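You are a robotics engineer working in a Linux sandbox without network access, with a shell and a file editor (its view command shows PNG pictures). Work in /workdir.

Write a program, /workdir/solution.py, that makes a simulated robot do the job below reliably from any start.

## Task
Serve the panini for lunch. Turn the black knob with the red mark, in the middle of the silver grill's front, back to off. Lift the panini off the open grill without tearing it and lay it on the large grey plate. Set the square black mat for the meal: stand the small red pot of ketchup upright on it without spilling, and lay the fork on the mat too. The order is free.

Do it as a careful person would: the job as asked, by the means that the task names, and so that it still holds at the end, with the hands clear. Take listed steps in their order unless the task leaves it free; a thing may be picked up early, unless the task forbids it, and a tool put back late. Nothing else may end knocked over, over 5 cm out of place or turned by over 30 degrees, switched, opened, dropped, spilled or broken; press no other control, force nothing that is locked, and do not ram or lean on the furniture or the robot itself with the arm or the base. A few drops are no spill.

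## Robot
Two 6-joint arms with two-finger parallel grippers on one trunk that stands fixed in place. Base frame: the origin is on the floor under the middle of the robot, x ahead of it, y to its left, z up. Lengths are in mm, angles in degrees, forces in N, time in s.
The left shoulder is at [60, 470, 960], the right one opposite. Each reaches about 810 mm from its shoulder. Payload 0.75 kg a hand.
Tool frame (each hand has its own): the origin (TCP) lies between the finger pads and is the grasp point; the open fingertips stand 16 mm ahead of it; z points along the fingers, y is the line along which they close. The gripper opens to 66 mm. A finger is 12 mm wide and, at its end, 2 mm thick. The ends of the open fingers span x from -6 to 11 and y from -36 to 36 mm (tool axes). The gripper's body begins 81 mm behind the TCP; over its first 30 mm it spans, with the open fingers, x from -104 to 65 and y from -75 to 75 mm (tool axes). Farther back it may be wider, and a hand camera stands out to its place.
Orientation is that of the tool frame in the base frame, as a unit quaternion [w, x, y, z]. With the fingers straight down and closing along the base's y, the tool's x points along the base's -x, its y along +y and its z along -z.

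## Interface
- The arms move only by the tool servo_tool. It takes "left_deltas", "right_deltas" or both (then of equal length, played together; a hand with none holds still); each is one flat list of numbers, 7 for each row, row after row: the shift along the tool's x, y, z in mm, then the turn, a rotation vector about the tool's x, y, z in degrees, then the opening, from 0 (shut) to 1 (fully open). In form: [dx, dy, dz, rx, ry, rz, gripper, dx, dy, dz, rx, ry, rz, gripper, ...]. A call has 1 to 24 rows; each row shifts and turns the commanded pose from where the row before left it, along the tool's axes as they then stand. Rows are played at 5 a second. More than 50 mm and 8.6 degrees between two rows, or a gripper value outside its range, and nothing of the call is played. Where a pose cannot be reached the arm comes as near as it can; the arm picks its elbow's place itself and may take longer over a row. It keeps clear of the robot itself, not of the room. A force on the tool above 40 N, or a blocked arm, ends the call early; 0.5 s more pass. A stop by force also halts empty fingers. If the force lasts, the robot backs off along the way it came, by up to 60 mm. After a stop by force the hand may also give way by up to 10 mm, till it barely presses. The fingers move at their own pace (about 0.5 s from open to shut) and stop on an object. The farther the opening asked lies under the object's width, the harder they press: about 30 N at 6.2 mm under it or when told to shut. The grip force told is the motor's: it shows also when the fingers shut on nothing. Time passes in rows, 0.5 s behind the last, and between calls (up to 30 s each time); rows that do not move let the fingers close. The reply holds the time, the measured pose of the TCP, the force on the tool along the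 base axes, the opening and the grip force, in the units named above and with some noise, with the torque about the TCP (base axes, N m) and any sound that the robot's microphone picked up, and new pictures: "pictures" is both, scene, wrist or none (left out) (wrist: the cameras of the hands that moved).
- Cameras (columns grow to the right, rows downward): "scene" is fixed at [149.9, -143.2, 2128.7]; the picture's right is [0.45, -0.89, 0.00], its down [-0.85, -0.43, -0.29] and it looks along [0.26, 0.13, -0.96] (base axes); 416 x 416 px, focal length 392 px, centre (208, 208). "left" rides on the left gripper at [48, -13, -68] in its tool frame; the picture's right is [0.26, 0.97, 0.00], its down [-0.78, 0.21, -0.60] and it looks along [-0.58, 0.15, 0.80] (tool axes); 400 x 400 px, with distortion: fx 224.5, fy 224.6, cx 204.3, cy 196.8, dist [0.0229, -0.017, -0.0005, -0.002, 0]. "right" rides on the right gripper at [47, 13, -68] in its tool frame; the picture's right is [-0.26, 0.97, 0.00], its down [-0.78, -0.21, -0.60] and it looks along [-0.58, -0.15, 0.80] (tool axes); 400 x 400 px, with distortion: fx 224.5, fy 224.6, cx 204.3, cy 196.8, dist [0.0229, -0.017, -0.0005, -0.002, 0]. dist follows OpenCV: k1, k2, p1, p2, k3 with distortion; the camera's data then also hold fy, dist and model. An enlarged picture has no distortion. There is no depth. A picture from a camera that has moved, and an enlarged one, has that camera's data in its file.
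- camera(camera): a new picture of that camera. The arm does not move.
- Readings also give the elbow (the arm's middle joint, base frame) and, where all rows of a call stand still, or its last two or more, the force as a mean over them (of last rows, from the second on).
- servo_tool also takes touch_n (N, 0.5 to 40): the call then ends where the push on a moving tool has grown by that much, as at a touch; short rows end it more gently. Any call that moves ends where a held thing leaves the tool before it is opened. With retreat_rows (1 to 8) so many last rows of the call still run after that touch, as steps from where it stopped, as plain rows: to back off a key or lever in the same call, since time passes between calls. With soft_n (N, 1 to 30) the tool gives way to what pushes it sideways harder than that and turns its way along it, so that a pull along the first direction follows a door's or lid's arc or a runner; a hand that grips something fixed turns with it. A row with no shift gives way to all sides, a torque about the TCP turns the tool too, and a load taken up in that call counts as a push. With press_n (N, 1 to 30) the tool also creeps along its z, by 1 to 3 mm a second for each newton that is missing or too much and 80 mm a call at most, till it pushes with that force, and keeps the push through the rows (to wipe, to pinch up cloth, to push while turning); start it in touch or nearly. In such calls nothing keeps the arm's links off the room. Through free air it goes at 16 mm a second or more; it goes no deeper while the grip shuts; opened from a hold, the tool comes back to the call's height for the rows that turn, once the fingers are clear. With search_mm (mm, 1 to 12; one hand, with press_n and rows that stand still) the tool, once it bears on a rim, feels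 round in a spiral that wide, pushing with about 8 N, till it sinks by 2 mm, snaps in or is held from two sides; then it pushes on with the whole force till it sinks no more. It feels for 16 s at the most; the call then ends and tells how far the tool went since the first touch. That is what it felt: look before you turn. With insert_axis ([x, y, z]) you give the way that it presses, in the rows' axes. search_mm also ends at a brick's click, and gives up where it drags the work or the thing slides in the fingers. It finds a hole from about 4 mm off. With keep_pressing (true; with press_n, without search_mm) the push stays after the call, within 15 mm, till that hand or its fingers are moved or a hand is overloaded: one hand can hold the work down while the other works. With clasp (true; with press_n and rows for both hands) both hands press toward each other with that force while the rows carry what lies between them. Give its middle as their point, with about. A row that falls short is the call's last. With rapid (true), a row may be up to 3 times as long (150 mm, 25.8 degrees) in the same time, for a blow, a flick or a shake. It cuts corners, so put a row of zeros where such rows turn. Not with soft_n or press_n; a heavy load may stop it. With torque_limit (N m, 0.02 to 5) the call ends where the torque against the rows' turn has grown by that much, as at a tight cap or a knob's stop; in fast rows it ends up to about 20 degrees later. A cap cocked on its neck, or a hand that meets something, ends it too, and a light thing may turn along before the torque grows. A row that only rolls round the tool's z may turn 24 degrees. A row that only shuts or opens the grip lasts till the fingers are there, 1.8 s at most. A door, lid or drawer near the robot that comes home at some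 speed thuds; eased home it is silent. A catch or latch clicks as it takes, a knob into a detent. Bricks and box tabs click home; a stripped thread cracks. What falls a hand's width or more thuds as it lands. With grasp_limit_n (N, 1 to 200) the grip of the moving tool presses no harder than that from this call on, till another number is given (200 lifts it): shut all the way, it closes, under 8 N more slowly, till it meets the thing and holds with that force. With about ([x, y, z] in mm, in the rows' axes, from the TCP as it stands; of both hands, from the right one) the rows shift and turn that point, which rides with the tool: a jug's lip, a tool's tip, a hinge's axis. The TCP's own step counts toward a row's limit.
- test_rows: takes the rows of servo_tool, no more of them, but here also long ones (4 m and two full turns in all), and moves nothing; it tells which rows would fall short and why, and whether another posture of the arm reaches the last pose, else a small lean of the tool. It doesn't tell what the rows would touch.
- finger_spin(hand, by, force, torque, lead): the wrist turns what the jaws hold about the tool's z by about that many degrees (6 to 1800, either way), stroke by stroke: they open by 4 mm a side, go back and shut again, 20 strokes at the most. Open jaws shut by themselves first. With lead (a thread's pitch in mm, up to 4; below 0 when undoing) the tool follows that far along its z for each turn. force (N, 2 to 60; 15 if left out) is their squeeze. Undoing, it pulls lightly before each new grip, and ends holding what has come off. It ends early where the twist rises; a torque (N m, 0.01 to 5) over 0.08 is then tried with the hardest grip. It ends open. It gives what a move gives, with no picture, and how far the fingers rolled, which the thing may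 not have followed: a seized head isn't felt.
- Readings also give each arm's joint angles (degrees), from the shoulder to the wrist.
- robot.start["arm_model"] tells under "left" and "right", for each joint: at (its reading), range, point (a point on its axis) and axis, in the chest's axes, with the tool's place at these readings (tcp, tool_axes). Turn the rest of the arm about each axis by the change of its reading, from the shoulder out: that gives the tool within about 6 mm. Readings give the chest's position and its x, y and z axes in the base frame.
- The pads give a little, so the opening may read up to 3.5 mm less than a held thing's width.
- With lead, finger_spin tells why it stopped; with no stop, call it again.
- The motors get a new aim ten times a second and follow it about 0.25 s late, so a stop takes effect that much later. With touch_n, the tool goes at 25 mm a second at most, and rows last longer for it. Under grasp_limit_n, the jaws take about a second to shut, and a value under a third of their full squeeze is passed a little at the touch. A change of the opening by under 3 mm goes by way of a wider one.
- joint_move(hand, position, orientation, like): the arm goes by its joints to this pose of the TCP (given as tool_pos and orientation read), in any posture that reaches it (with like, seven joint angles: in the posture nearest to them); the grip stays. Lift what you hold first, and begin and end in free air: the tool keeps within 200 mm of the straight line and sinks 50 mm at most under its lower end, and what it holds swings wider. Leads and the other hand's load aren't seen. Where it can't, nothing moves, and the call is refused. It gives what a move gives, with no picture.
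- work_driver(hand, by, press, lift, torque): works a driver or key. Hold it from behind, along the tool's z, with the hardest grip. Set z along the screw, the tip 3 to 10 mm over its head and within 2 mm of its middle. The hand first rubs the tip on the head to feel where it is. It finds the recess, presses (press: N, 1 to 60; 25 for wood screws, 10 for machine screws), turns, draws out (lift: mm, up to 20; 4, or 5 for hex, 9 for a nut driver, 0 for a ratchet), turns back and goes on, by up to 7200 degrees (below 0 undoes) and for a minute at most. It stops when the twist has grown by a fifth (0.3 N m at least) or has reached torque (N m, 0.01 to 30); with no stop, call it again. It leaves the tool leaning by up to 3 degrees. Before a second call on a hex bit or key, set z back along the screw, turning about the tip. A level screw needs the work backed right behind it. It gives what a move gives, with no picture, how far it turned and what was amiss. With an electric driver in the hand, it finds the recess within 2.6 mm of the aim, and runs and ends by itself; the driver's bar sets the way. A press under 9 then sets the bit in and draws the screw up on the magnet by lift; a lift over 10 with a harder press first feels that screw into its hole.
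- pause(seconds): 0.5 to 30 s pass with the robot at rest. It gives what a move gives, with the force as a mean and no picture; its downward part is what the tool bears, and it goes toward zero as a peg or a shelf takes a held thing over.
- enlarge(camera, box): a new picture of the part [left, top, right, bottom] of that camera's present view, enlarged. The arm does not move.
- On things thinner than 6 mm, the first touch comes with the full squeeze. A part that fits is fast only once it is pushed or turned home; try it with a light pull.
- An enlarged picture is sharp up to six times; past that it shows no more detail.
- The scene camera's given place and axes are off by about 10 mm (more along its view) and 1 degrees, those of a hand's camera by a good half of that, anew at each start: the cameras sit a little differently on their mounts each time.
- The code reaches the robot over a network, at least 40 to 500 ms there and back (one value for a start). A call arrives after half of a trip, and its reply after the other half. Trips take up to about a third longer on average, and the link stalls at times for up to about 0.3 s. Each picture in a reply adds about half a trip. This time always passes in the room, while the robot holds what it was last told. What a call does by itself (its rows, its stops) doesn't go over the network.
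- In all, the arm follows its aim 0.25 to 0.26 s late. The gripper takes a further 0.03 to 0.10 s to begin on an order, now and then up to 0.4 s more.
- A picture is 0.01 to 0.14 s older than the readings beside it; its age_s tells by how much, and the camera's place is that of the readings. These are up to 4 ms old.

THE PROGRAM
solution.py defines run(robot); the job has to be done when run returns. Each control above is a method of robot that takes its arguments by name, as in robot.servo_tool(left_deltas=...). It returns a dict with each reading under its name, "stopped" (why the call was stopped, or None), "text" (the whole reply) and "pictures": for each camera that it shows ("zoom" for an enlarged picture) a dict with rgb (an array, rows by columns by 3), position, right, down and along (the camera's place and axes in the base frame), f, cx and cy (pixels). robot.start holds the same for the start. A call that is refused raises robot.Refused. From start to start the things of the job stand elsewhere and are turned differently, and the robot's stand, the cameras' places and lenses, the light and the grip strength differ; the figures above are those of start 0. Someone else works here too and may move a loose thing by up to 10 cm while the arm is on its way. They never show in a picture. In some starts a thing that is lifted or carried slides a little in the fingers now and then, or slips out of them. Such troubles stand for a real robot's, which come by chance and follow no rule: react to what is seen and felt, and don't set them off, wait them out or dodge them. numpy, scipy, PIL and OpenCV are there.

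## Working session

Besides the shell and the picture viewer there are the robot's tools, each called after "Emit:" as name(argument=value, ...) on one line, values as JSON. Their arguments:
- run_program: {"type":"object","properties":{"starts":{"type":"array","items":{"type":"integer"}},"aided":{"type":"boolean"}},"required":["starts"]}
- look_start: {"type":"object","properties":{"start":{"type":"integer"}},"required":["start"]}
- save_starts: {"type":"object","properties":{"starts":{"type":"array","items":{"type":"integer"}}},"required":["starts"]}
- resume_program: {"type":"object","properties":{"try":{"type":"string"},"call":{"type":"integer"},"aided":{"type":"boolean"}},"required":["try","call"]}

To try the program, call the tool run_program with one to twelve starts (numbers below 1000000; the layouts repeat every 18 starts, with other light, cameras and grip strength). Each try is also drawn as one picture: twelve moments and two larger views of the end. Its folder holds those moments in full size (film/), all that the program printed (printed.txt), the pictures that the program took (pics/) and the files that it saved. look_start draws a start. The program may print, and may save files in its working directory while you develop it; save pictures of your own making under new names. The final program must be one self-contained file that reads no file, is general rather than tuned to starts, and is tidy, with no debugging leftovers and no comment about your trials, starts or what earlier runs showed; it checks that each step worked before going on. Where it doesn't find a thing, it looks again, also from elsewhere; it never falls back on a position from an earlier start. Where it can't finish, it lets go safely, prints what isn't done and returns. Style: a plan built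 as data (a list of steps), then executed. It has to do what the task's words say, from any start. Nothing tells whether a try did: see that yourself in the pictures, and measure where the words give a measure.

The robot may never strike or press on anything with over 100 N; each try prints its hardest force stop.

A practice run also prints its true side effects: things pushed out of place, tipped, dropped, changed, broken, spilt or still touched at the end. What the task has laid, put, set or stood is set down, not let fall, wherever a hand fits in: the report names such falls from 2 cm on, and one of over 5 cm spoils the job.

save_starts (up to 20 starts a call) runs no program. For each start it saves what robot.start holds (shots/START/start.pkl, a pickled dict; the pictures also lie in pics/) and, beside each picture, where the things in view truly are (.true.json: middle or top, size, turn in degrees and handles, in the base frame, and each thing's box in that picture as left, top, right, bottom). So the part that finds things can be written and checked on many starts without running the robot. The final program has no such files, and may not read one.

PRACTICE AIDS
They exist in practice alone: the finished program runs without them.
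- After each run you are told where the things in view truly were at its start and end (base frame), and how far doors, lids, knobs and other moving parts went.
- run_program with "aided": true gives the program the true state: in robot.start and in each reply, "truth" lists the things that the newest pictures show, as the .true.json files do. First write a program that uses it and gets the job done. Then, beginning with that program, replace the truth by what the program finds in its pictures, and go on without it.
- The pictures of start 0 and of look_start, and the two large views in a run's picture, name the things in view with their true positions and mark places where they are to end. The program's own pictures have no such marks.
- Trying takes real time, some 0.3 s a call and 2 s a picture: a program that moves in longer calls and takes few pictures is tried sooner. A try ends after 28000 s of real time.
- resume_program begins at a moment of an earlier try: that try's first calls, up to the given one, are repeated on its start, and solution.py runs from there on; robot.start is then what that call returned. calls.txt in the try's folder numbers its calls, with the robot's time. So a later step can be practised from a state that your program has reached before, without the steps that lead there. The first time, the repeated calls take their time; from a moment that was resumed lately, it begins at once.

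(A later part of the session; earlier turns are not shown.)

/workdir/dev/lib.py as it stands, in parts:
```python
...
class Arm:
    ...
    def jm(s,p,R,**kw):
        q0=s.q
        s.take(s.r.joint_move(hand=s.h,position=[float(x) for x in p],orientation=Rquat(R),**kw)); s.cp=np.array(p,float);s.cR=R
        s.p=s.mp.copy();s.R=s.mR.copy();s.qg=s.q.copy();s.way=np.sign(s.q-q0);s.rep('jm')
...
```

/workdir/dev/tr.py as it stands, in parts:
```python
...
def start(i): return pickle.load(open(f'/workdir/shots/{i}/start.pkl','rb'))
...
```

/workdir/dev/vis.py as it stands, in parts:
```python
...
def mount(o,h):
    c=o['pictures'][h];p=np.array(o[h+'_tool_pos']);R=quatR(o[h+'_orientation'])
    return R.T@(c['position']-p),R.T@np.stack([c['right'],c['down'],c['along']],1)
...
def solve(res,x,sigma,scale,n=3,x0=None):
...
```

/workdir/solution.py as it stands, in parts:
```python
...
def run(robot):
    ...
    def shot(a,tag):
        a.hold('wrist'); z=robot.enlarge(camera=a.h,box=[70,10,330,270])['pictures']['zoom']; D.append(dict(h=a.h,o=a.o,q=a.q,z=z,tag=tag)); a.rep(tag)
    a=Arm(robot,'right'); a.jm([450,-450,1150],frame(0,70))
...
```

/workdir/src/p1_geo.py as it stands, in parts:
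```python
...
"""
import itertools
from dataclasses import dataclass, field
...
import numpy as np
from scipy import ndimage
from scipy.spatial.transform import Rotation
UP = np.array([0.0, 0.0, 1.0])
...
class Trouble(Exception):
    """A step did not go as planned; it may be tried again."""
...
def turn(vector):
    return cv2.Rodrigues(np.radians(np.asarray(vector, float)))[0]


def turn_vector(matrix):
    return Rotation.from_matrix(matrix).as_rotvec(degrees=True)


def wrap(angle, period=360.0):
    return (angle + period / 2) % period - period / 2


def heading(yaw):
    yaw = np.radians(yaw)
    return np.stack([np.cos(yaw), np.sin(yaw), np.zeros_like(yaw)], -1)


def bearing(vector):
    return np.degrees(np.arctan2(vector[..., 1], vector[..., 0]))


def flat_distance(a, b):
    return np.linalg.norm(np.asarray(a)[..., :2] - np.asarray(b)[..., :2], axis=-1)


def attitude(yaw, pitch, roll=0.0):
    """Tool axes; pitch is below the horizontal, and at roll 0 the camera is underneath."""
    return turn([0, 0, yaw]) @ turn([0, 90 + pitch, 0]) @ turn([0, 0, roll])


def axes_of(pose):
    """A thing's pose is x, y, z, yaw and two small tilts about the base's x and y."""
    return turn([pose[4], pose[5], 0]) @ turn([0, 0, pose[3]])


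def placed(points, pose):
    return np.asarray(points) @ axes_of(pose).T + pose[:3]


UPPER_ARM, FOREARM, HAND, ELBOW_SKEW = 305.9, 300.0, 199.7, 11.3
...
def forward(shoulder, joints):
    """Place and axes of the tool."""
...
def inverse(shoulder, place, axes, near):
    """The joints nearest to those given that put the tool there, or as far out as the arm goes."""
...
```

```bash
cd /workdir; cat > src/p2_view.py <<'E'


# ---------------------------------------------------------------- pictures

def lightness(rgb):
    return np.log(rgb.mean(2) + 25)


def redness(rgb):
    return np.log(rgb[..., 0] + 20) - np.log(rgb[..., 1] + 20)


def warmth(rgb):
    return (rgb[..., 0] - rgb[..., 2]) / 128


def paleness(rgb):
    """High on the beige counter, also in shadow, and low on grey china."""
    return 2 * np.log(rgb[..., 0] + 20) - 1.5 * np.log(rgb[..., 2] + 20)


def thinness(rgb):
    """In a top view: high on what is thin and differs from both its sides."""
    grey = rgb.mean(2).astype(np.uint8)
    apart = np.abs(np.log(grey + 40.0) - np.log(cv2.medianBlur(grey, 29) + 40.0))
    return cv2.GaussianBlur(apart.astype(np.float32), (0, 0), 1.0)


def sample(image, pixels):
    pixels = pixels.astype(np.float32)
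    return cv2.remap(image, pixels, None, cv2.INTER_LINEAR, borderMode=cv2.BORDER_REPLICATE)


class View:
    """A picture and where it was taken from.

    stand(offsets) gives the camera's place and axes; the six offsets are known only up to the
    covariance doubt, and are fitted along with the thing that is seen.
    """

    def __init__(self, picture, stand, offsets, doubt):
        self.picture, self.stand, self.offsets, self.doubt = picture, stand, offsets, doubt
        self.rgb = picture["rgb"].astype(np.float32)
        self.plain = np.pad(np.ones(np.subtract(self.rgb.shape[:2], 6), np.float32), 3)

    def lens(self, points):
        """Pixels of points given in the camera's own axes."""
        picture = self.picture
        depth = np.maximum(points[..., 2], 1e-3)
        x, y = points[..., 0] / depth, points[..., 1] / depth
        if "dist" in picture:
            k1, k2, p1, p2, _ = picture["dist"]
            r2 = np.minimum(x * x + y * y, 2.5)
            gain = 1 + k1 * r2 + k2 * r2 * r2 + 2 * p1 * y + 2 * p2 * x
            x, y = x * gain + p2 * r2, y * gain + p1 * r2
        return np.stack([picture["f"] * x + picture["cx"],
                         picture.get("fy", picture["f"]) * y + picture["cy"]], -1).clip(-9e3, 9e3)

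    def pixels(self, points, offsets=None):
        position, axes = self.stand(self.offsets if offsets is None else offsets)
        return self.lens((points - position) @ axes)

    def shows(self, pixels):
        return sample(self.plain, np.atleast_3d(pixels.T).T).reshape(pixels.shape[:-1]) > 0.99

    def pixels_per_mm(self, place):
        return self.picture["f"] / np.linalg.norm(place[:3] - self.stand(self.offsets)[0])


def scene_view(picture):
    position = np.array(picture["position"], float)
    axes = np.stack([picture["right"], picture["down"], picture["along"]], 1)
    return View(picture, lambda offsets: (position + offsets[:3], turn(offsets[3:]) @ axes),
                np.zeros(6), np.diag([3, 3, 12, 0.5, 0.5, 0.5]) ** 2)


def mosaic(robot, tiles=3):
    """The whole scene picture at a finer grain, put together from enlarged parts."""
    whole = robot.camera(camera="scene")["pictures"]["scene"]
    size = len(whole["rgb"])
    fine = dict(whole, f=whole["f"] * tiles, cx=whole["cx"] * tiles, cy=whole["cy"] * tiles)
    rgb = cv2.resize(whole["rgb"], None, fx=tiles, fy=tiles)
    cuts = np.linspace(0, size, tiles + 1).round().astype(int).tolist()
    for (left, right), (top, bottom) in itertools.product(zip(cuts, cuts[1:]), repeat=2):
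        part = robot.enlarge(camera="scene", box=[left, top, right, bottom])["pictures"]["zoom"]
        gain = fine["f"] / part["f"]
        warp = np.array([[gain, 0, fine["cx"] - gain * part["cx"]],
                         [0, gain, fine["cy"] - gain * part["cy"]]])
        cv2.warpAffine(part["rgb"], warp, rgb.shape[1::-1], rgb, borderMode=cv2.BORDER_TRANSPARENT)
    return scene_view(dict(fine, rgb=rgb))
E
cat > src/p3_find.py <<'E'


# ---------------------------------------------------------------- finding a shape in a picture

@dataclass
class Edge:
    """Points along an edge of a thing, across which a measure of the picture rises by a step."""
    points: np.ndarray
    rising: np.ndarray
    measure: Callable
    step: float
    span: float                 # how far to each side the two levels are compared in a search
    facing: np.ndarray = None   # seen only from the side to which this points


@dataclass
class Shape:
    edges: list
    cell: float                 # grain of the search
    period: float = 360.0       # it looks the same when turned by so much; 0 if it is round
    sharp: bool = True          # its edges can be fitted closely

    @property
    def radius(self):
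        return max(flat_distance(edge.points, [0, 0]).max() + edge.span for edge in self.edges)

    def yaws(self, middle=0.0, within=180.0):
        stride = np.degrees(1.5 * self.cell / self.radius)
        count = int(min(within, self.period / 2) / stride + 0.5)
        return middle + stride * np.arange(-count, count + 1)


def line(start, end, rising, measure, step, span, count=20):
    return Edge(np.linspace(start, end, count), np.tile(rising, (count, 1)), measure, step, span)


def outline(points, outward, measure, step, span, facing=0):
    """A closed edge, anticlockwise from above; outward and facing are 1 for out and -1 for in."""
    along = np.roll(points, -1, 0) - np.roll(points, 1, 0)
    out = np.cross(along, UP) / np.linalg.norm(along, axis=1, keepdims=True)
    return Edge(points, outward * out, measure, step, span, facing * out if facing else None)


def oval(length, width, z, power=2.0, count=40):
    """A superellipse with these half axes."""
    rays = heading(np.linspace(0, 360, count, endpoint=False)) * [length, width, 0]
    sizes = (np.abs(rays[:, :2] / [length, width]) ** power).sum(1) ** (1 / power)
    return rays / sizes[:, None] + z * UP


def facing_camera(view, edge, pose):
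    if edge.facing is None:
        return np.ones(len(edge.points), bool)
    sight = view.stand(view.offsets)[0] - placed(edge.points, pose)
    return (sight * (edge.facing @ axes_of(pose).T)).sum(1) > 0.1 * np.linalg.norm(sight, axis=1)


def search(view, shape, around, reach, yaws):
    """The poses within reach of one at which the picture has the shape's contrasts, best first."""
    inner = np.ceil(np.broadcast_to(reach, 2) / shape.cell).astype(int)
    rim = int(shape.radius / shape.cell) + 2
    xs, ys = (around[i] + shape.cell * np.arange(-inner[i] - rim, inner[i] + rim + 1) for i in (0, 1))
    grid = np.stack(np.broadcast_arrays(xs[:, None], ys, around[2]), -1)
    rgb = cv2.GaussianBlur(view.rgb, (0, 0), max(0.3, 0.3 * shape.cell * view.pixels_per_mm(around)))

    @functools.lru_cache(None)
    def top_view(measure, level):
        pixels = view.pixels(grid + level * shape.cell * UP)
        return np.where(view.shows(pixels), measure(sample(rgb, pixels)), np.nan).astype(np.float32)

    def window(measure, cells):
        x, y, level = cells
        return top_view(measure, level)[rim + x:, rim + y:][:2 * inner[0] + 1, :2 * inner[1] + 1]

    best = np.full(2 * inner + 1, -1.0)
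    best_yaw = np.zeros_like(best)
    for yaw in yaws:
        total, count = np.zeros(best.shape, np.float32), 0
        for edge in shape.edges:
            seen = facing_camera(view, edge, np.r_[around[:3], yaw, 0, 0])
            sides = [(edge.points + span * edge.rising)[seen] @ turn([0, 0, yaw]).T / shape.cell
                     for span in (edge.span, -edge.span)]
            for high, low in zip(*np.round(sides).astype(int).tolist()):
                rise = cv2.patchNaNs(window(edge.measure, high) - window(edge.measure, low), 0)
                total += np.clip(rise * (1 / edge.step), -1, 1)
                count += 1
        best_yaw[total > best * count] = yaw
        best = np.maximum(best, total / max(count, 1))
    peaks = np.argwhere(best == ndimage.maximum_filter(best, rim))
    return sorted(((best[i, j], np.r_[grid[rim + i, rim + j], best_yaw[i, j], 0, 0]) for i, j in peaks),
                  key=lambda peak: -peak[0])


def trace(view, edge, image, pose, offsets, reach):
    """Where an edge really runs near its points: the points, their pixels, normals, and how many were looked for."""
    points, axes = placed(edge.points, pose), axes_of(pose)
    pixels = view.pixels(points, offsets)
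    along = np.gradient(pixels, axis=0)
    along /= np.linalg.norm(along, axis=1, keepdims=True) + 1e-9
    normal = along[:, ::-1] * [1, -1]
    normal *= np.sign(((view.pixels(points + edge.rising @ axes.T, offsets) - pixels) * normal).sum(1))[:, None]
    ticks = np.arange(-reach - 2, reach + 2.1, 0.5)
    across = pixels[:, None] + ticks[:, None] * normal[:, None]
    profile = np.mean([sample(image, across + side * along[:, None]) for side in (-1, 0, 1)], 0)
    slope = 2 * ndimage.gaussian_filter1d(profile, 1.5, axis=1, order=1)
    peak = (np.minimum(slope, edge.step) + 0.1 * slope) * np.exp(-0.5 * (ticks / reach) ** 2)
    peak[slope < ndimage.maximum_filter1d(slope, 3, axis=1)] = 0
    rows, at = np.arange(len(pixels)), peak[:, 2:-2].argmax(1) + 2
    before, top, after = (slope[rows, at + side] for side in (-1, 0, 1))
    shift = ticks[at] + 0.25 * np.clip((before - after) / np.minimum(before - 2 * top + after, -1e-9), -1, 1)
    sought = view.shows(across[:, [0, len(ticks) // 2, -1]]).all(1) & facing_camera(view, edge, pose)
    found = sought & (peak[rows, at] > 0) & (top > 0.12 * edge.step)
    return edge.points[found], (pixels + shift[:, None] * normal)[found], normal[found], sought.sum()


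@dataclass
class Sighting:
    pose: np.ndarray
    support: float              # the share of the shape's edges that the picture bears out
    offsets: np.ndarray
    doubt: np.ndarray


def fit(view, shape, pose, spread):
    """Fits a pose, known up to spread, and the camera's offsets to the edges in the picture."""
    prior = np.r_[pose, view.offsets]
    root = linalg.block_diag(np.diag(spread), np.linalg.cholesky(view.doubt))
    images = {measure: measure(view.rgb) for measure in {edge.measure for edge in shape.edges}}
    scale = view.pixels_per_mm(pose)
    noise = max(0.8, 0.6 * scale)
    widest = max(5.0, 2 * shape.cell * scale)
    change = np.zeros(12)
    for reach in np.geomspace(widest, 2.5 * noise, 5):
        state = prior + root @ change
        traces = [trace(view, edge, images[edge.measure], state[:6], state[6:], reach) for edge in shape.edges]
        points, pixels, normals = (np.vstack([part[i] for part in traces]) for i in range(3))
        if len(points) < 12:
            return Sighting(pose, 0.0, view.offsets, view.doubt)

        def misses(state):
            return ((view.pixels(placed(points, state[:6]), state[6:]) - pixels) * normals).sum(1)

        miss = misses(state)
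        slopes = np.stack([misses(state + 1e-3 * column) - miss for column in root.T], 1) / 1e-3
        step = np.zeros(12)
        for _ in range(8):
            weights = 40 / len(points) / noise**2 / (1 + ((miss + slopes @ step) * 3 / reach) ** 2)
            information = slopes.T @ (slopes * weights[:, None]) + np.eye(12)
            step = -np.linalg.solve(information, slopes.T @ (weights * miss) + change)
        change += step
    state = prior + root @ change
    sought = max(sum(part[3] for part in traces), 0.4 * sum(len(edge.points) for edge in shape.edges))
    support = (np.abs(misses(state)) < 1.5 * noise).sum() / sought
    return Sighting(state[:6], support, state[6:], (root @ np.linalg.solve(information, root.T))[6:, 6:])
E
cat > src/p5_arm.py <<'E'


# ---------------------------------------------------------------- the arms

def tool_pose(place, yaw, pitch, roll=0.0):
    return np.r_[place[:3], yaw, pitch, roll]


def shifted(pose, shift):
    return np.r_[pose[:3] + shift, pose[3:]]


def backed(pose, distance):
    return shifted(pose, -distance * attitude(*pose[3:])[:, 2])


def raised(pose, z):
    return np.r_[pose[:2], z, pose[3:]]


class Arm:
    """One arm. Its poses are x, y, z, yaw, pitch and roll of where the fingers truly are to be."""

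    def __init__(self, robot, side):
        self.robot, self.side = robot, side
        self.outward = 1 if side == "left" else -1
        self.shoulder = np.add(robot.start["chest position"], robot.start["arm_model"][side]["point"][1])
        self.offsets = np.zeros(6)
        self.doubt = self.first_doubt = self.likely_offsets()
        across = np.array([self.outward * 0.256, 0.967, 0])
        along = np.array([-0.5765, self.outward * 0.153, 0.8025])
        self.mount = self.drawn_mount = (
            np.array([46.8, -self.outward * 12.5, -67.5]),
            Rotation.from_matrix(np.stack([across, np.cross(along, across), along], 1)).as_matrix())
        self.finger_pictures = []
        self.way = np.zeros(6)
        self.grip = 1.0
        self.pose = np.array([0, 0, 0, 0, 90, 0.0])
        self.read(robot.start)
        self.lose_command()

    def likely_offsets(self):
        """Covariance of the joints' offsets, which partly cancel in the place of the tool."""
        joints = np.array([0, 20, 50, 0, 100, 0.0])
        shifts = np.stack([forward(0, joints + one)[0] - forward(0, joints)[0] for one in np.eye(6)], 1)
        return np.linalg.inv(np.diag(np.array([1.2, 1.2, 1.5, 2.5, 2.5, 2.5]) ** -2) + shifts.T @ shifts / 5**2)

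    def read(self, reply):
        side = self.side
        axes = Rotation.from_quat(np.roll(reply[f"{side}_orientation"], -1)).as_matrix()
        senses = np.where([1, 0, 0, 1, 0, 1], -self.outward, 1)
        near = np.delete(reply[f"{side}_joint angles"], 2) * senses
        self.joints = inverse(self.shoulder, np.array(reply[f"{side}_tool_pos"]), axes, near)
        self.opening = reply[f"{side}_opening"]
        self.reply = reply

    @property
    def place(self):
        return forward(self.shoulder, self.joints + self.offsets)[0]

    def command_for(self, joints):
        """What has to be commanded for these readings, given the joints' sag and friction."""
        upper, fore = np.sin(np.radians([joints[1] + ELBOW_SKEW, joints[1] + joints[2]]))
        out = (forward(0, joints)[0] * heading(joints[0])).sum()
        load = (2 * UPPER_ARM * upper + FOREARM * fore + 0.5 * out) / 1000
        sag = np.array([0, 0.08 + 1.6 * load, 0.25, 0, 0.12, 0])
        friction = np.array([0.15, 0.5 + 0.62 * abs(load), 0.5, 0.15, 0.23, 0.18])
        return forward(self.shoulder, joints - sag + self.way * friction)

    def lose_command(self):
        """After a stop the commanded pose is only guessed, till sync sets it anew."""
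        self.aim = self.joints
        self.command = self.command_for(self.joints)
        self.synced = False
        self.pose = self.pose_of(*forward(self.shoulder, self.joints + self.offsets))

    def pose_of(self, place, axes):
        """The pose with these axes whose angles lie nearest to those last aimed at."""
        angles = optimize.least_squares(
            lambda angles: np.r_[turn_vector(attitude(*angles).T @ axes), 0.1 * (angles - self.pose[3:])],
            self.pose[3:]).x
        return np.r_[place, angles]

    def sync(self):
        if not self.synced:
            place, axes = self.command
            self.read(self.robot.joint_move(hand=self.side, position=place.tolist(),
                                            orientation=np.roll(Rotation.from_matrix(axes).as_quat(), 1).tolist()))
            self.synced = True

    def joints_for(self, pose, near):
        return inverse(self.shoulder, pose[:3], attitude(*pose[3:]), near)

    def follow(self, poses, grips, **options):
        """Plays a row, or as many as it takes, for each pose; tells why it was stopped, if it was."""
        rows = []
        place, axes = self.command
        for pose, grip in zip(poses, grips):
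            aim = self.joints_for(pose, self.aim + self.offsets) - self.offsets
            self.way = np.clip(self.way + (aim - self.aim) / 0.1, -1, 1)
            self.aim = aim
            self.command = self.command_for(aim)
            shift, swing = self.command[0] - place, turn_vector(axes.T @ self.command[1])
            count = 1 + int(max(np.linalg.norm(shift) / 49, np.linalg.norm(swing) / 8.5))
            for _ in range(count):
                rows.append(np.r_[axes.T @ shift / count, swing / count, grip])
                place, axes = place + shift / count, axes @ turn(swing / count)
        self.pose, self.grip = poses[-1], grips[-1]
        for first in range(0, len(rows), 24):
            deltas = {f"{self.side}_deltas": np.ravel(rows[first:first + 24]).tolist()}
            self.read(self.robot.servo_tool(**deltas, pictures="none", **options))
            if self.reply["stopped"]:
                self.lose_command()
                return self.reply["stopped"]
        return None

    def attempt(self, *poses, pace=30.0, grip=None, **options):
        """Goes straight from pose to pose at so many mm a row; tells why it was stopped, if it was."""
        path = [self.pose]
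        for pose in poses:
            change = pose - path[-1]
            count = 1 + int(max(np.linalg.norm(change[:3]), 5 * np.linalg.norm(change[3:])) / pace)
            path += list(np.linspace(path[-1], pose, count + 1)[1:])
        grips = np.linspace(self.grip, self.grip if grip is None else grip, len(path))
        return self.follow(path[1:], grips[1:], **options)

    def move(self, *poses, **options):
        stopped = self.attempt(*poses, **options)
        if stopped:
            raise Trouble(f"the {self.side} arm was stopped: {stopped}")

    def set_grip(self, grip, **options):
        self.follow([self.pose] * 2, [grip] * 2, **options)

    def view(self):
        """A picture from the hand's camera, taken at rest and in free air."""
        self.sync()
        self.read(self.robot.pause(seconds=0.5))
        picture = self.robot.camera(camera=self.side)["pictures"][self.side]
        if self.opening > FULL_OPENING - 1:
            self.find_mount(picture)
        joints, (mount_place, mount_axes) = self.joints, self.mount

        def stand(offsets):
            place, axes = forward(self.shoulder, joints + offsets)
            return place + axes @ mount_place, axes @ mount_axes

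        view = View(picture, stand, self.offsets, 0.9 * self.doubt + 0.1 * self.first_doubt)
        for side in (-1, 1):
            corners = (FINGER_HULL + [0, self.opening / 2, 0]) * [1, side, 1]
            hull = cv2.convexHull(view.lens((corners - mount_place) @ mount_axes).astype(np.int32))
            cv2.fillConvexPoly(view.plain, hull, 0)
        return view

    def find_mount(self, picture):
        """Finds how the camera sits from the open fingers, which stand out in the mean of its pictures."""
        if len(self.finger_pictures) >= 6:
            return
        self.finger_pictures.append(picture["rgb"])
        view = View(dict(picture, rgb=np.mean(self.finger_pictures, 0)), lambda _: self.drawn_mount,
                    np.zeros(6), np.eye(6))
        _, guess = max((search(view, FINGERS, np.r_[0, 0, z, 0, 0, 0], 16, [0])[0] for z in range(-15, 16, 3)),
                       key=lambda peak: peak[0])
        fingers = fit(view, FINGERS, guess, [5, 5, 5, 0.6, 0.6, 0.6])
        if fingers.support > 0.5:
            back = axes_of(fingers.pose).T
            self.mount = back @ (self.drawn_mount[0] - fingers.pose[:3]), back @ self.drawn_mount[1]
E
cat > src/p4_shapes.py <<'E'


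# ---------------------------------------------------------------- what the things look like

FULL_OPENING = 66.0
FINGER_HULL = np.array([[7, -1, 18], [-7, -1, 18], [7, 4, 18], [19, 24, -39], [30, 30, -45], [0, 40, -60], [-20, -1, -54]])


def finger_edges(side):
    y = FULL_OPENING / 2 + 0.85
    runs = [([5.7, y + 2.1, 14], [11, y + 10.8, -10], [1, 0.5, 0]), ([3.7, y, 16], [-3.7, y, 16], [0, -1, 0]),
            ([-5.6, y, 14], [-11.4, y, -18], [0, -1, 0])]
    return [line(*(np.array(run) * [1, side, 1]), lightness, 0.3, 1.2, 10) for run in runs]


FINGERS = Shape(finger_edges(-1) + finger_edges(1), cell=1.0)
E
sed -i 's/^import itertools/import functools\nimport itertools/; s/^from scipy import ndimage/from scipy import linalg, ndimage, optimize/' src/p1_geo.py
cat > dev/build.py <<'E'
import sys,glob
parts=sorted(glob.glob('/workdir/src/p*.py'))
def source(upto=9): return ''.join(open(p).read() for p in parts if int(p.split('/')[-1][1])<=upto)
if __name__=='__main__':
    s=source()+''.join('\n\n'+open(f).read() for f in sys.argv[1:])
    open('/workdir/solution.py','w').write(s)
E
python - <<'E'
import sys; sys.path.insert(0,'dev')
import pickle,time
print(pickle.load(open('dev/fing.pkl','rb'))[0])
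from build import source; exec(source())
np.set_printoptions(suppress=True,precision=2,linewidth=170)
sh,MX=pickle.load(open('dev/fing.pkl','rb'))
class R: pass
for r in (0,3,16):
    d=pickle.load(open(f'runs/010_start{r}/data.pkl','rb')); R.start=d['start']
    for h in ('left','right'):
        a=Arm(R,h); t=time.time()
        print(r,h,'ref',MX[(r,h)][:3]+[2.5,0,0],MX[(r,h)][3:],a.pose)
        for e in [e for e in d['D'] if e['h']==h and not e.get('cal')][::2][:4]:
            a.find_mount(e['o']['pictures'][h]); print('   ',a.mount[0]-a.drawn_mount[0]+[2.5,0,0],turn_vector(a.mount[1]@a.drawn_mount[1].T),'%.2f'%(time.time()-t))
E
```

```text
[ 5.26762395e+00 -5.26778063e+00  8.41868847e-01  2.19588815e-02
  2.24825261e-01  3.61289669e-01 -1.80345338e-01  5.96935468e-05]
0 left ref [ 5.07  6.97 -1.93] [0.45 0.59 0.55] [ 301.    470.3  1192.3    -0.     90.34    0.  ]
    [ 3.65  5.88 -1.72] [0.02 0.04 0.22] 0.40
    [ 3.56  5.84 -1.46] [0.07 0.05 0.14] 0.75
    [ 3.56  5.88 -1.56] [0.06 0.1  0.2 ] 1.10
    [ 3.56  5.91 -1.57] [0.06 0.11 0.22] 1.34
0 right ref [ -0.14 -10.     1.02] [-0.21 -0.02 -0.35] [ 234.2  -676.5  1188.9    -0.91   90.93   -0.91]
    [-2.43 -9.4   1.17] [ 0.08  0.03 -0.23] 0.25
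    [-2.46 -9.54  1.31] [ 0.02  0.01 -0.22] 0.49
    [-2.45 -9.51  1.32] [ 0.02 -0.   -0.2 ] 0.76
    [-2.46 -9.52  1.3 ] [ 0.02 -0.   -0.2 ] 1.02
3 left ref [ 15.35  -2.92 -11.17] [1.29 1.32 0.63] [ 300.9   469.8  1190.4     0.02   90.34   -0.09]
    [13.78 -4.74 -7.81] [0.06 0.29 0.21] 0.25
    [13.6  -4.65 -7.29] [0.05 0.29 0.21] 0.57
    [13.98 -5.04 -8.68] [0.29 0.3  0.03] 0.83
    [14.17 -5.28 -9.08] [ 0.31  0.26 -0.04] 1.08
3 right ref [ 5.2  -2.32 -0.1 ] [-1.03  0.14 -1.22] [ 244.5  -667.5  1185.5    -1.31   91.16   -1.19]
    [ 2.88 -0.24  0.8 ] [-0.08  0.02 -0.56] 0.33
    [ 2.88 -0.27  0.75] [-0.09  0.02 -0.56] 0.58
    [ 2.86 -0.24  0.78] [-0.08  0.02 -0.54] 0.92
    [ 2.87 -0.25  0.72] [-0.09  0.02 -0.55] 1.17
16 left ref [ 3.87  1.93 -2.02] [1.74 0.24 0.14] [ 300.8   469.9  1193.6     0.02   90.34   -0.09]
    [ 1.34  0.09 -0.31] [ 0.55  0.11 -0.28] 0.24
    [ 1.59 -0.14 -0.94] [ 0.73  0.02 -0.41] 0.48
    [ 1.58 -0.18 -0.99] [ 0.71  0.04 -0.42] 0.73
    [ 1.6  -0.15 -0.99] [ 0.71  0.04 -0.4 ] 0.97
16 right ref [-0.33 -4.08  4.29] [-1.46  0.2  -0.15] [ 243.9  -668.1  1189.4    -1.13   91.16   -1.13]
    [-2.53 -2.66  5.17] [-0.64  0.01  0.21] 0.25
    [-2.53 -2.66  5.11] [-0.65  0.01  0.22] 0.50
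    [-2.52 -2.66  5.11] [-0.64  0.    0.22] 0.75
    [-2.52 -2.66  5.09] [-0.65  0.    0.22] 1.00
```

```bash
cd /workdir; python - <<'E'
import re
p='src/p3_find.py'; s=open(p).read()
s=s.replace("""    period: float = 360.0       # it looks the same when turned by so much; 0 if it is round
    sharp: bool = True          # its edges can be fitted closely
""","""    error: float                # how true its edges are; None if they cannot be fitted
    period: float = 360.0       # it looks the same when turned by so much; 0 if it is round
""")
s=s.replace("noise = max(0.8, 0.6 * scale)","noise = np.hypot(0.5, shape.error * scale)")
s=s.replace("np.geomspace(widest, 2.5 * noise, 5)","np.geomspace(max(widest, 3 * noise), 3 * noise, 5)").replace("widest = max(5.0, 2 * shape.cell * scale)","widest = 2 + 1.5 * shape.cell * scale")
s=s.replace("< 1.5 * noise","< 2 * noise")
open(p,'w').write(s)
p='src/p4_shapes.py'; s=open(p).read()
s=s.replace("""    runs = [([5.7, y + 2.1, 14], [11, y + 10.8, -10], [1, 0.5, 0]), ([3.7, y, 16], [-3.7, y, 16], [0, -1, 0]),
            ([-5.6, y, 14], [-11.4, y, -18], [0, -1, 0])]""","""    runs = [([8.2, y + 0.7, 14], [13.6, y + 9.4, -10], [0, 1, 1]), ([6.2, y, 16], [-1.2, y, 16], [0, -1, 0]),
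            ([-3.1, y, 14], [-8.9, y, -18], [0, -1, 0])]""").replace("cell=1.0)","cell=1.0, error=0.1)").replace("[[7, -1, 18], [-7, -1, 18], [7, 4, 18], [19, 24, -39], [30, 30, -45], [0, 40, -60], [-20, -1, -54]]","[[10, -1, 18], [-5, -1, 18], [10, 4, 18], [22, 24, -39], [30, 30, -45], [0, 40, -60],\n                        [-18, -1, -54]]")
open(p,'w').write(s)
p='src/p5_arm.py'; s=open(p).read()
s=s.replace('''def raised(''','''def vantage(pose, distance):
    """From where the hand's camera sees what the tool would take in this pose."""
    return shifted(pose, attitude(*pose[3:]) @ [0.2 * distance, 0, -distance])


def raised(''')
s=s.replace('''    def follow(''','''    def strain(self, pose):
        """Under 1 where the arm takes this pose with ease, over it where it nears a limit."""
        span = np.linalg.norm(backed(pose, HAND)[:3] - self.shoulder)
        joints = self.joints_for(pose, np.array([0, 20, 80, 0, 60, 0]))
        margin = np.minimum(joints - JOINT_RANGE[:, 0], JOINT_RANGE[:, 1] - joints).min()
        return max((span - 480) / 105, (20 - margin) / 12, 0)

    def follow(''')
open(p,'w').write(s)
E
cat > dev/gather.py <<'E'
import pickle
def run(robot):
    T={t['name']:t for t in robot.start['truth']}
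    L,R=Arm(robot,'left'),Arm(robot,'right'); D=[]
    for a in (L,R):
        a.sync(); a.move(np.array([200,680*a.outward,1190,50*a.outward,90,0.]),pace=45)
    m=mosaic(robot); T.update({t['name']:t for t in L.reply.get('truth') or []})
    def shot(a,tag,pose):
        a.move(pose,pace=40); v=a.view(); D.append(dict(h=a.side,tag=tag,pic=v.picture,q=a.joints,w=a.opening,pose=pose))
    def far(a,P,b):
        for pitch in (70,65,60,55,50,45):
            p=vantage(tool_pose(P,bearing(P-a.shoulder),pitch),b)
            if a.strain(p)<0.9: break
        return p
    P=lambda n:np.array(T[n].get('centre') or T[n]['top'],float)
    try:
        shot(L,'mat',far(L,P('table mat'),280))
        shot(L,'fork',far(L,P('fork'),200))
        y=T['fork']['yaw']; az=bearing(P('fork')-L.shoulder); g=tool_pose(P('fork')-27*heading(y)+[0,0,3],az+wrap(y-az,180),75)
        shot(L,'fork',vantage(g,120)); shot(L,'fork',vantage(g,60))
        L.move(raised(L.pose,1100)); shot(L,'pot',far(L,P('ramekin'),200))
        az=bearing(P('ramekin')-L.shoulder); g=tool_pose(P('ramekin')+41*heading(az+90)+[0,0,20],az,65 if flat_distance(P('ramekin'),L.shoulder)<600 else 50)
        shot(L,'pot',vantage(g,110)); shot(L,'pot',vantage(g,55))
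        L.move(raised(L.pose,1150),np.array([200,680,1190,50,90,0.]),pace=45)
        shot(R,'plate',far(R,P('dinner plate'),260))
        K=P('panini')-[96,-69,67]
        shot(R,'grill',far(R,K+[60,0,40],260))
        g=tool_pose(K,0,40); shot(R,'knob',vantage(g,130)); shot(R,'knob',vantage(g,55))
        R.move(vantage(g,130)); R.move(raised(R.pose,1120))
        g=tool_pose(P('panini')+[-12,0,25],bearing(P('panini')-R.shoulder),38)
        shot(R,'panini',shifted(vantage(g,130),[0,0,40])); shot(R,'panini',shifted(vantage(g,60),[0,0,20]))
    except Trouble as e: print(e)
    print([D[i]['tag'] for i in range(len(D))].__len__(),L.mount[0],R.mount[0])
    pickle.dump(dict(D=D,start=robot.start,mosaic=m.picture,T=T),open('data.pkl','wb'))
E
python dev/build.py dev/gather.py; python -c "import solution"
```

```text
(no output)
```

Emit:
run_program(starts=[18,33], aided=true)

```text
start 18: the program ran to its end; ended at 64 s after 57 calls; force stops 0; side effects: none; picture: runs/018_start18/film.png
truly, at the start (base frame, mm): function dial middle [672.0, -299.0, 957.0], turned to 80.5 degrees (shut 0.0, open 80.0); panini middle [768.0, -368.0, 1024.0]; dinner plate middle [439.0, -227.0, 922.0], turned -101.0 degrees; ramekin middle [348.0, 83.0, 933.0], turned 9.0 degrees; table mat top [571.0, 156.0, 916.0], turned -90.0 degrees; fork middle [532.0, 470.0, 921.0], turned 38.0 degrees; plastic board middle [550.0, 700.0, 915.0], turned 0.0 degrees
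truly, at the end (base frame, mm): function dial middle [672.0, -299.0, 957.0], turned to 80.5 degrees (shut 0.0, open 80.0); panini middle [768.0, -368.0, 1024.0]; dinner plate middle [439.0, -227.0, 922.0], turned -101.0 degrees; ramekin middle [348.0, 83.0, 933.0], turned 9.0 degrees; table mat top [571.0, 156.0, 916.0], turned -90.0 degrees; fork middle [532.0, 470.0, 921.0], turned 38.0 degrees; heat dial middle [672.0, -370.0, 956.0], turned to 216.0 degrees (shut 0.0, open 216.0); panini grill middle [810.0, -300.0, 974.0], turned -90.0 degrees; upper grill plate middle [978.0, -300.0, 1140.0], turned to 3.7 degrees (shut 0.0, open 21.0); grill lid middle [1001.0, -300.0, 1204.0], turned to 90.0 degrees (shut 0.0, open 90.0); kettle switch middle [1018.0, -138.0, 948.0], turned to 0.0 degrees (shut 0.0, open 14.0)
truly, parts that move: function dial turns from 0 (shut) to 80 (open) degrees: 80.5 at the start, 80.5 to 80.5 on the way, 80.5 at the end; middle cabinet drawer slides from 0 (shut) to 475 (open) mm: 0 at the start, 0 to 0 on the way, 0 at the end; microwave power dial turns from 0 (shut) to 180 (open) degrees: 180 at the start, 180 to 180 on the way, 180 at the end; microwave timer dial turns from 0 (shut) to 300 (open) degrees: 0 at the start, 0 to 0 on the way, 0 at the end; heat dial turns from 0 (shut) to 216 (open) degrees: 216 at the start, 216 to 216 on the way, 216 at the end; drip drawer slides from 0 (shut) to 95 (open) mm: 0 at the start, 0 to 0 on the way, 0 at the end; upper grill plate turns from 0 (shut) to 21 (open) degrees: 3.7 at the start, 3.7 to 3.7 on the way, 3.7 at the end; kettle switch turns from 0 (shut) to 14 (open) degrees: 0 at the start, 0 to 0 on the way, 0 at the end
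13 [ 46.79006424 -12.05028245 -68.30902225] [ 50.1304119   13.0219977  -68.20640861]

start 33: the program ran to its end; ended at 71 s after 57 calls; force stops 0; side effects: none; picture: runs/018_start33/film.png
truly, at the start (base frame, mm): function dial middle [672.0, -449.0, 957.0], turned to 80.5 degrees (shut 0.0, open 80.0); panini middle [768.0, -518.0, 1024.0]; dinner plate middle [475.0, -406.0, 922.0], turned 32.0 degrees; ramekin middle [369.0, -130.0, 933.0], turned -144.0 degrees; table mat top [626.0, -10.0, 916.0], turned 6.0 degrees; fork middle [423.0, 286.0, 921.0], turned -143.0 degrees; plastic board middle [550.0, 550.0, 915.0], turned 0.0 degrees
truly, at the end (base frame, mm): function dial middle [672.0, -449.0, 957.0], turned to 80.5 degrees (shut 0.0, open 80.0); panini middle [768.0, -518.0, 1024.0]; dinner plate middle [475.0, -406.0, 922.0], turned 32.0 degrees; ramekin middle [369.0, -130.0, 933.0], turned -144.0 degrees; table mat top [626.0, -10.0, 916.0], turned 6.0 degrees; fork middle [423.0, 286.0, 921.0], turned -143.0 degrees; heat dial middle [672.0, -520.0, 956.0], turned to 216.0 degrees (shut 0.0, open 216.0); panini grill middle [810.0, -450.0, 974.0], turned -90.0 degrees; upper grill plate middle [978.0, -450.0, 1140.0], turned to 3.7 degrees (shut 0.0, open 21.0); grill lid middle [1001.0, -450.0, 1204.0], turned to 90.0 degrees (shut 0.0, open 90.0); kettle switch middle [1018.0, -288.0, 948.0], turned to 0.0 degrees (shut 0.0, open 14.0)
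truly, parts that move: function dial turns from 0 (shut) to 80 (open) degrees: 80.5 at the start, 80.5 to 80.5 on the way, 80.5 at the end; microwave power dial turns from 0 (shut) to 180 (open) degrees: 180 at the start, 180 to 180 on the way, 180 at the end; middle cabinet drawer slides from 0 (shut) to 475 (open) mm: 0 at the start, 0 to 0 on the way, 0 at the end; microwave timer dial turns from 0 (shut) to 300 (open) degrees: 0 at the start, 0 to 0 on the way, 0 at the end; heat dial turns from 0 (shut) to 216 (open) degrees: 216 at the start, 216 to 216 on the way, 216 at the end; upper grill plate turns from 0 (shut) to 21 (open) degrees: 3.7 at the start, 3.7 to 3.7 on the way, 3.7 at the end; grill lid turns from 0 (shut) to 90 (open) degrees: 90 at the start, 90 to 90 on the way, 90 at the end; kettle switch turns from 0 (shut) to 14 (open) degrees: 0 at the start, 0 to 0 on the way, 0 at the end
13 [ 40.2587969  -11.99759635 -59.88988159] [ 53.76116506  14.80909157 -71.45447134]
```

```bash
cd /workdir; python - <<'E'
import pickle,cv2,numpy as np
d=pickle.load(open('runs/018_start33/data.pkl','rb'))
cv2.imwrite('v/b.png',d['mosaic']['rgb'][:,:,::-1])
ims=[e['pic']['rgb'][:,:,::-1] for e in d['D']]; ims+=[ims[0]*0]*2
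cv2.imwrite('v/a.png',cv2.resize(np.vstack([np.hstack(ims[i:i+5]) for i in (0,5,10)]),None,fx=.8,fy=.8,interpolation=cv2.INTER_AREA))
E
```

```text
(no output)
```

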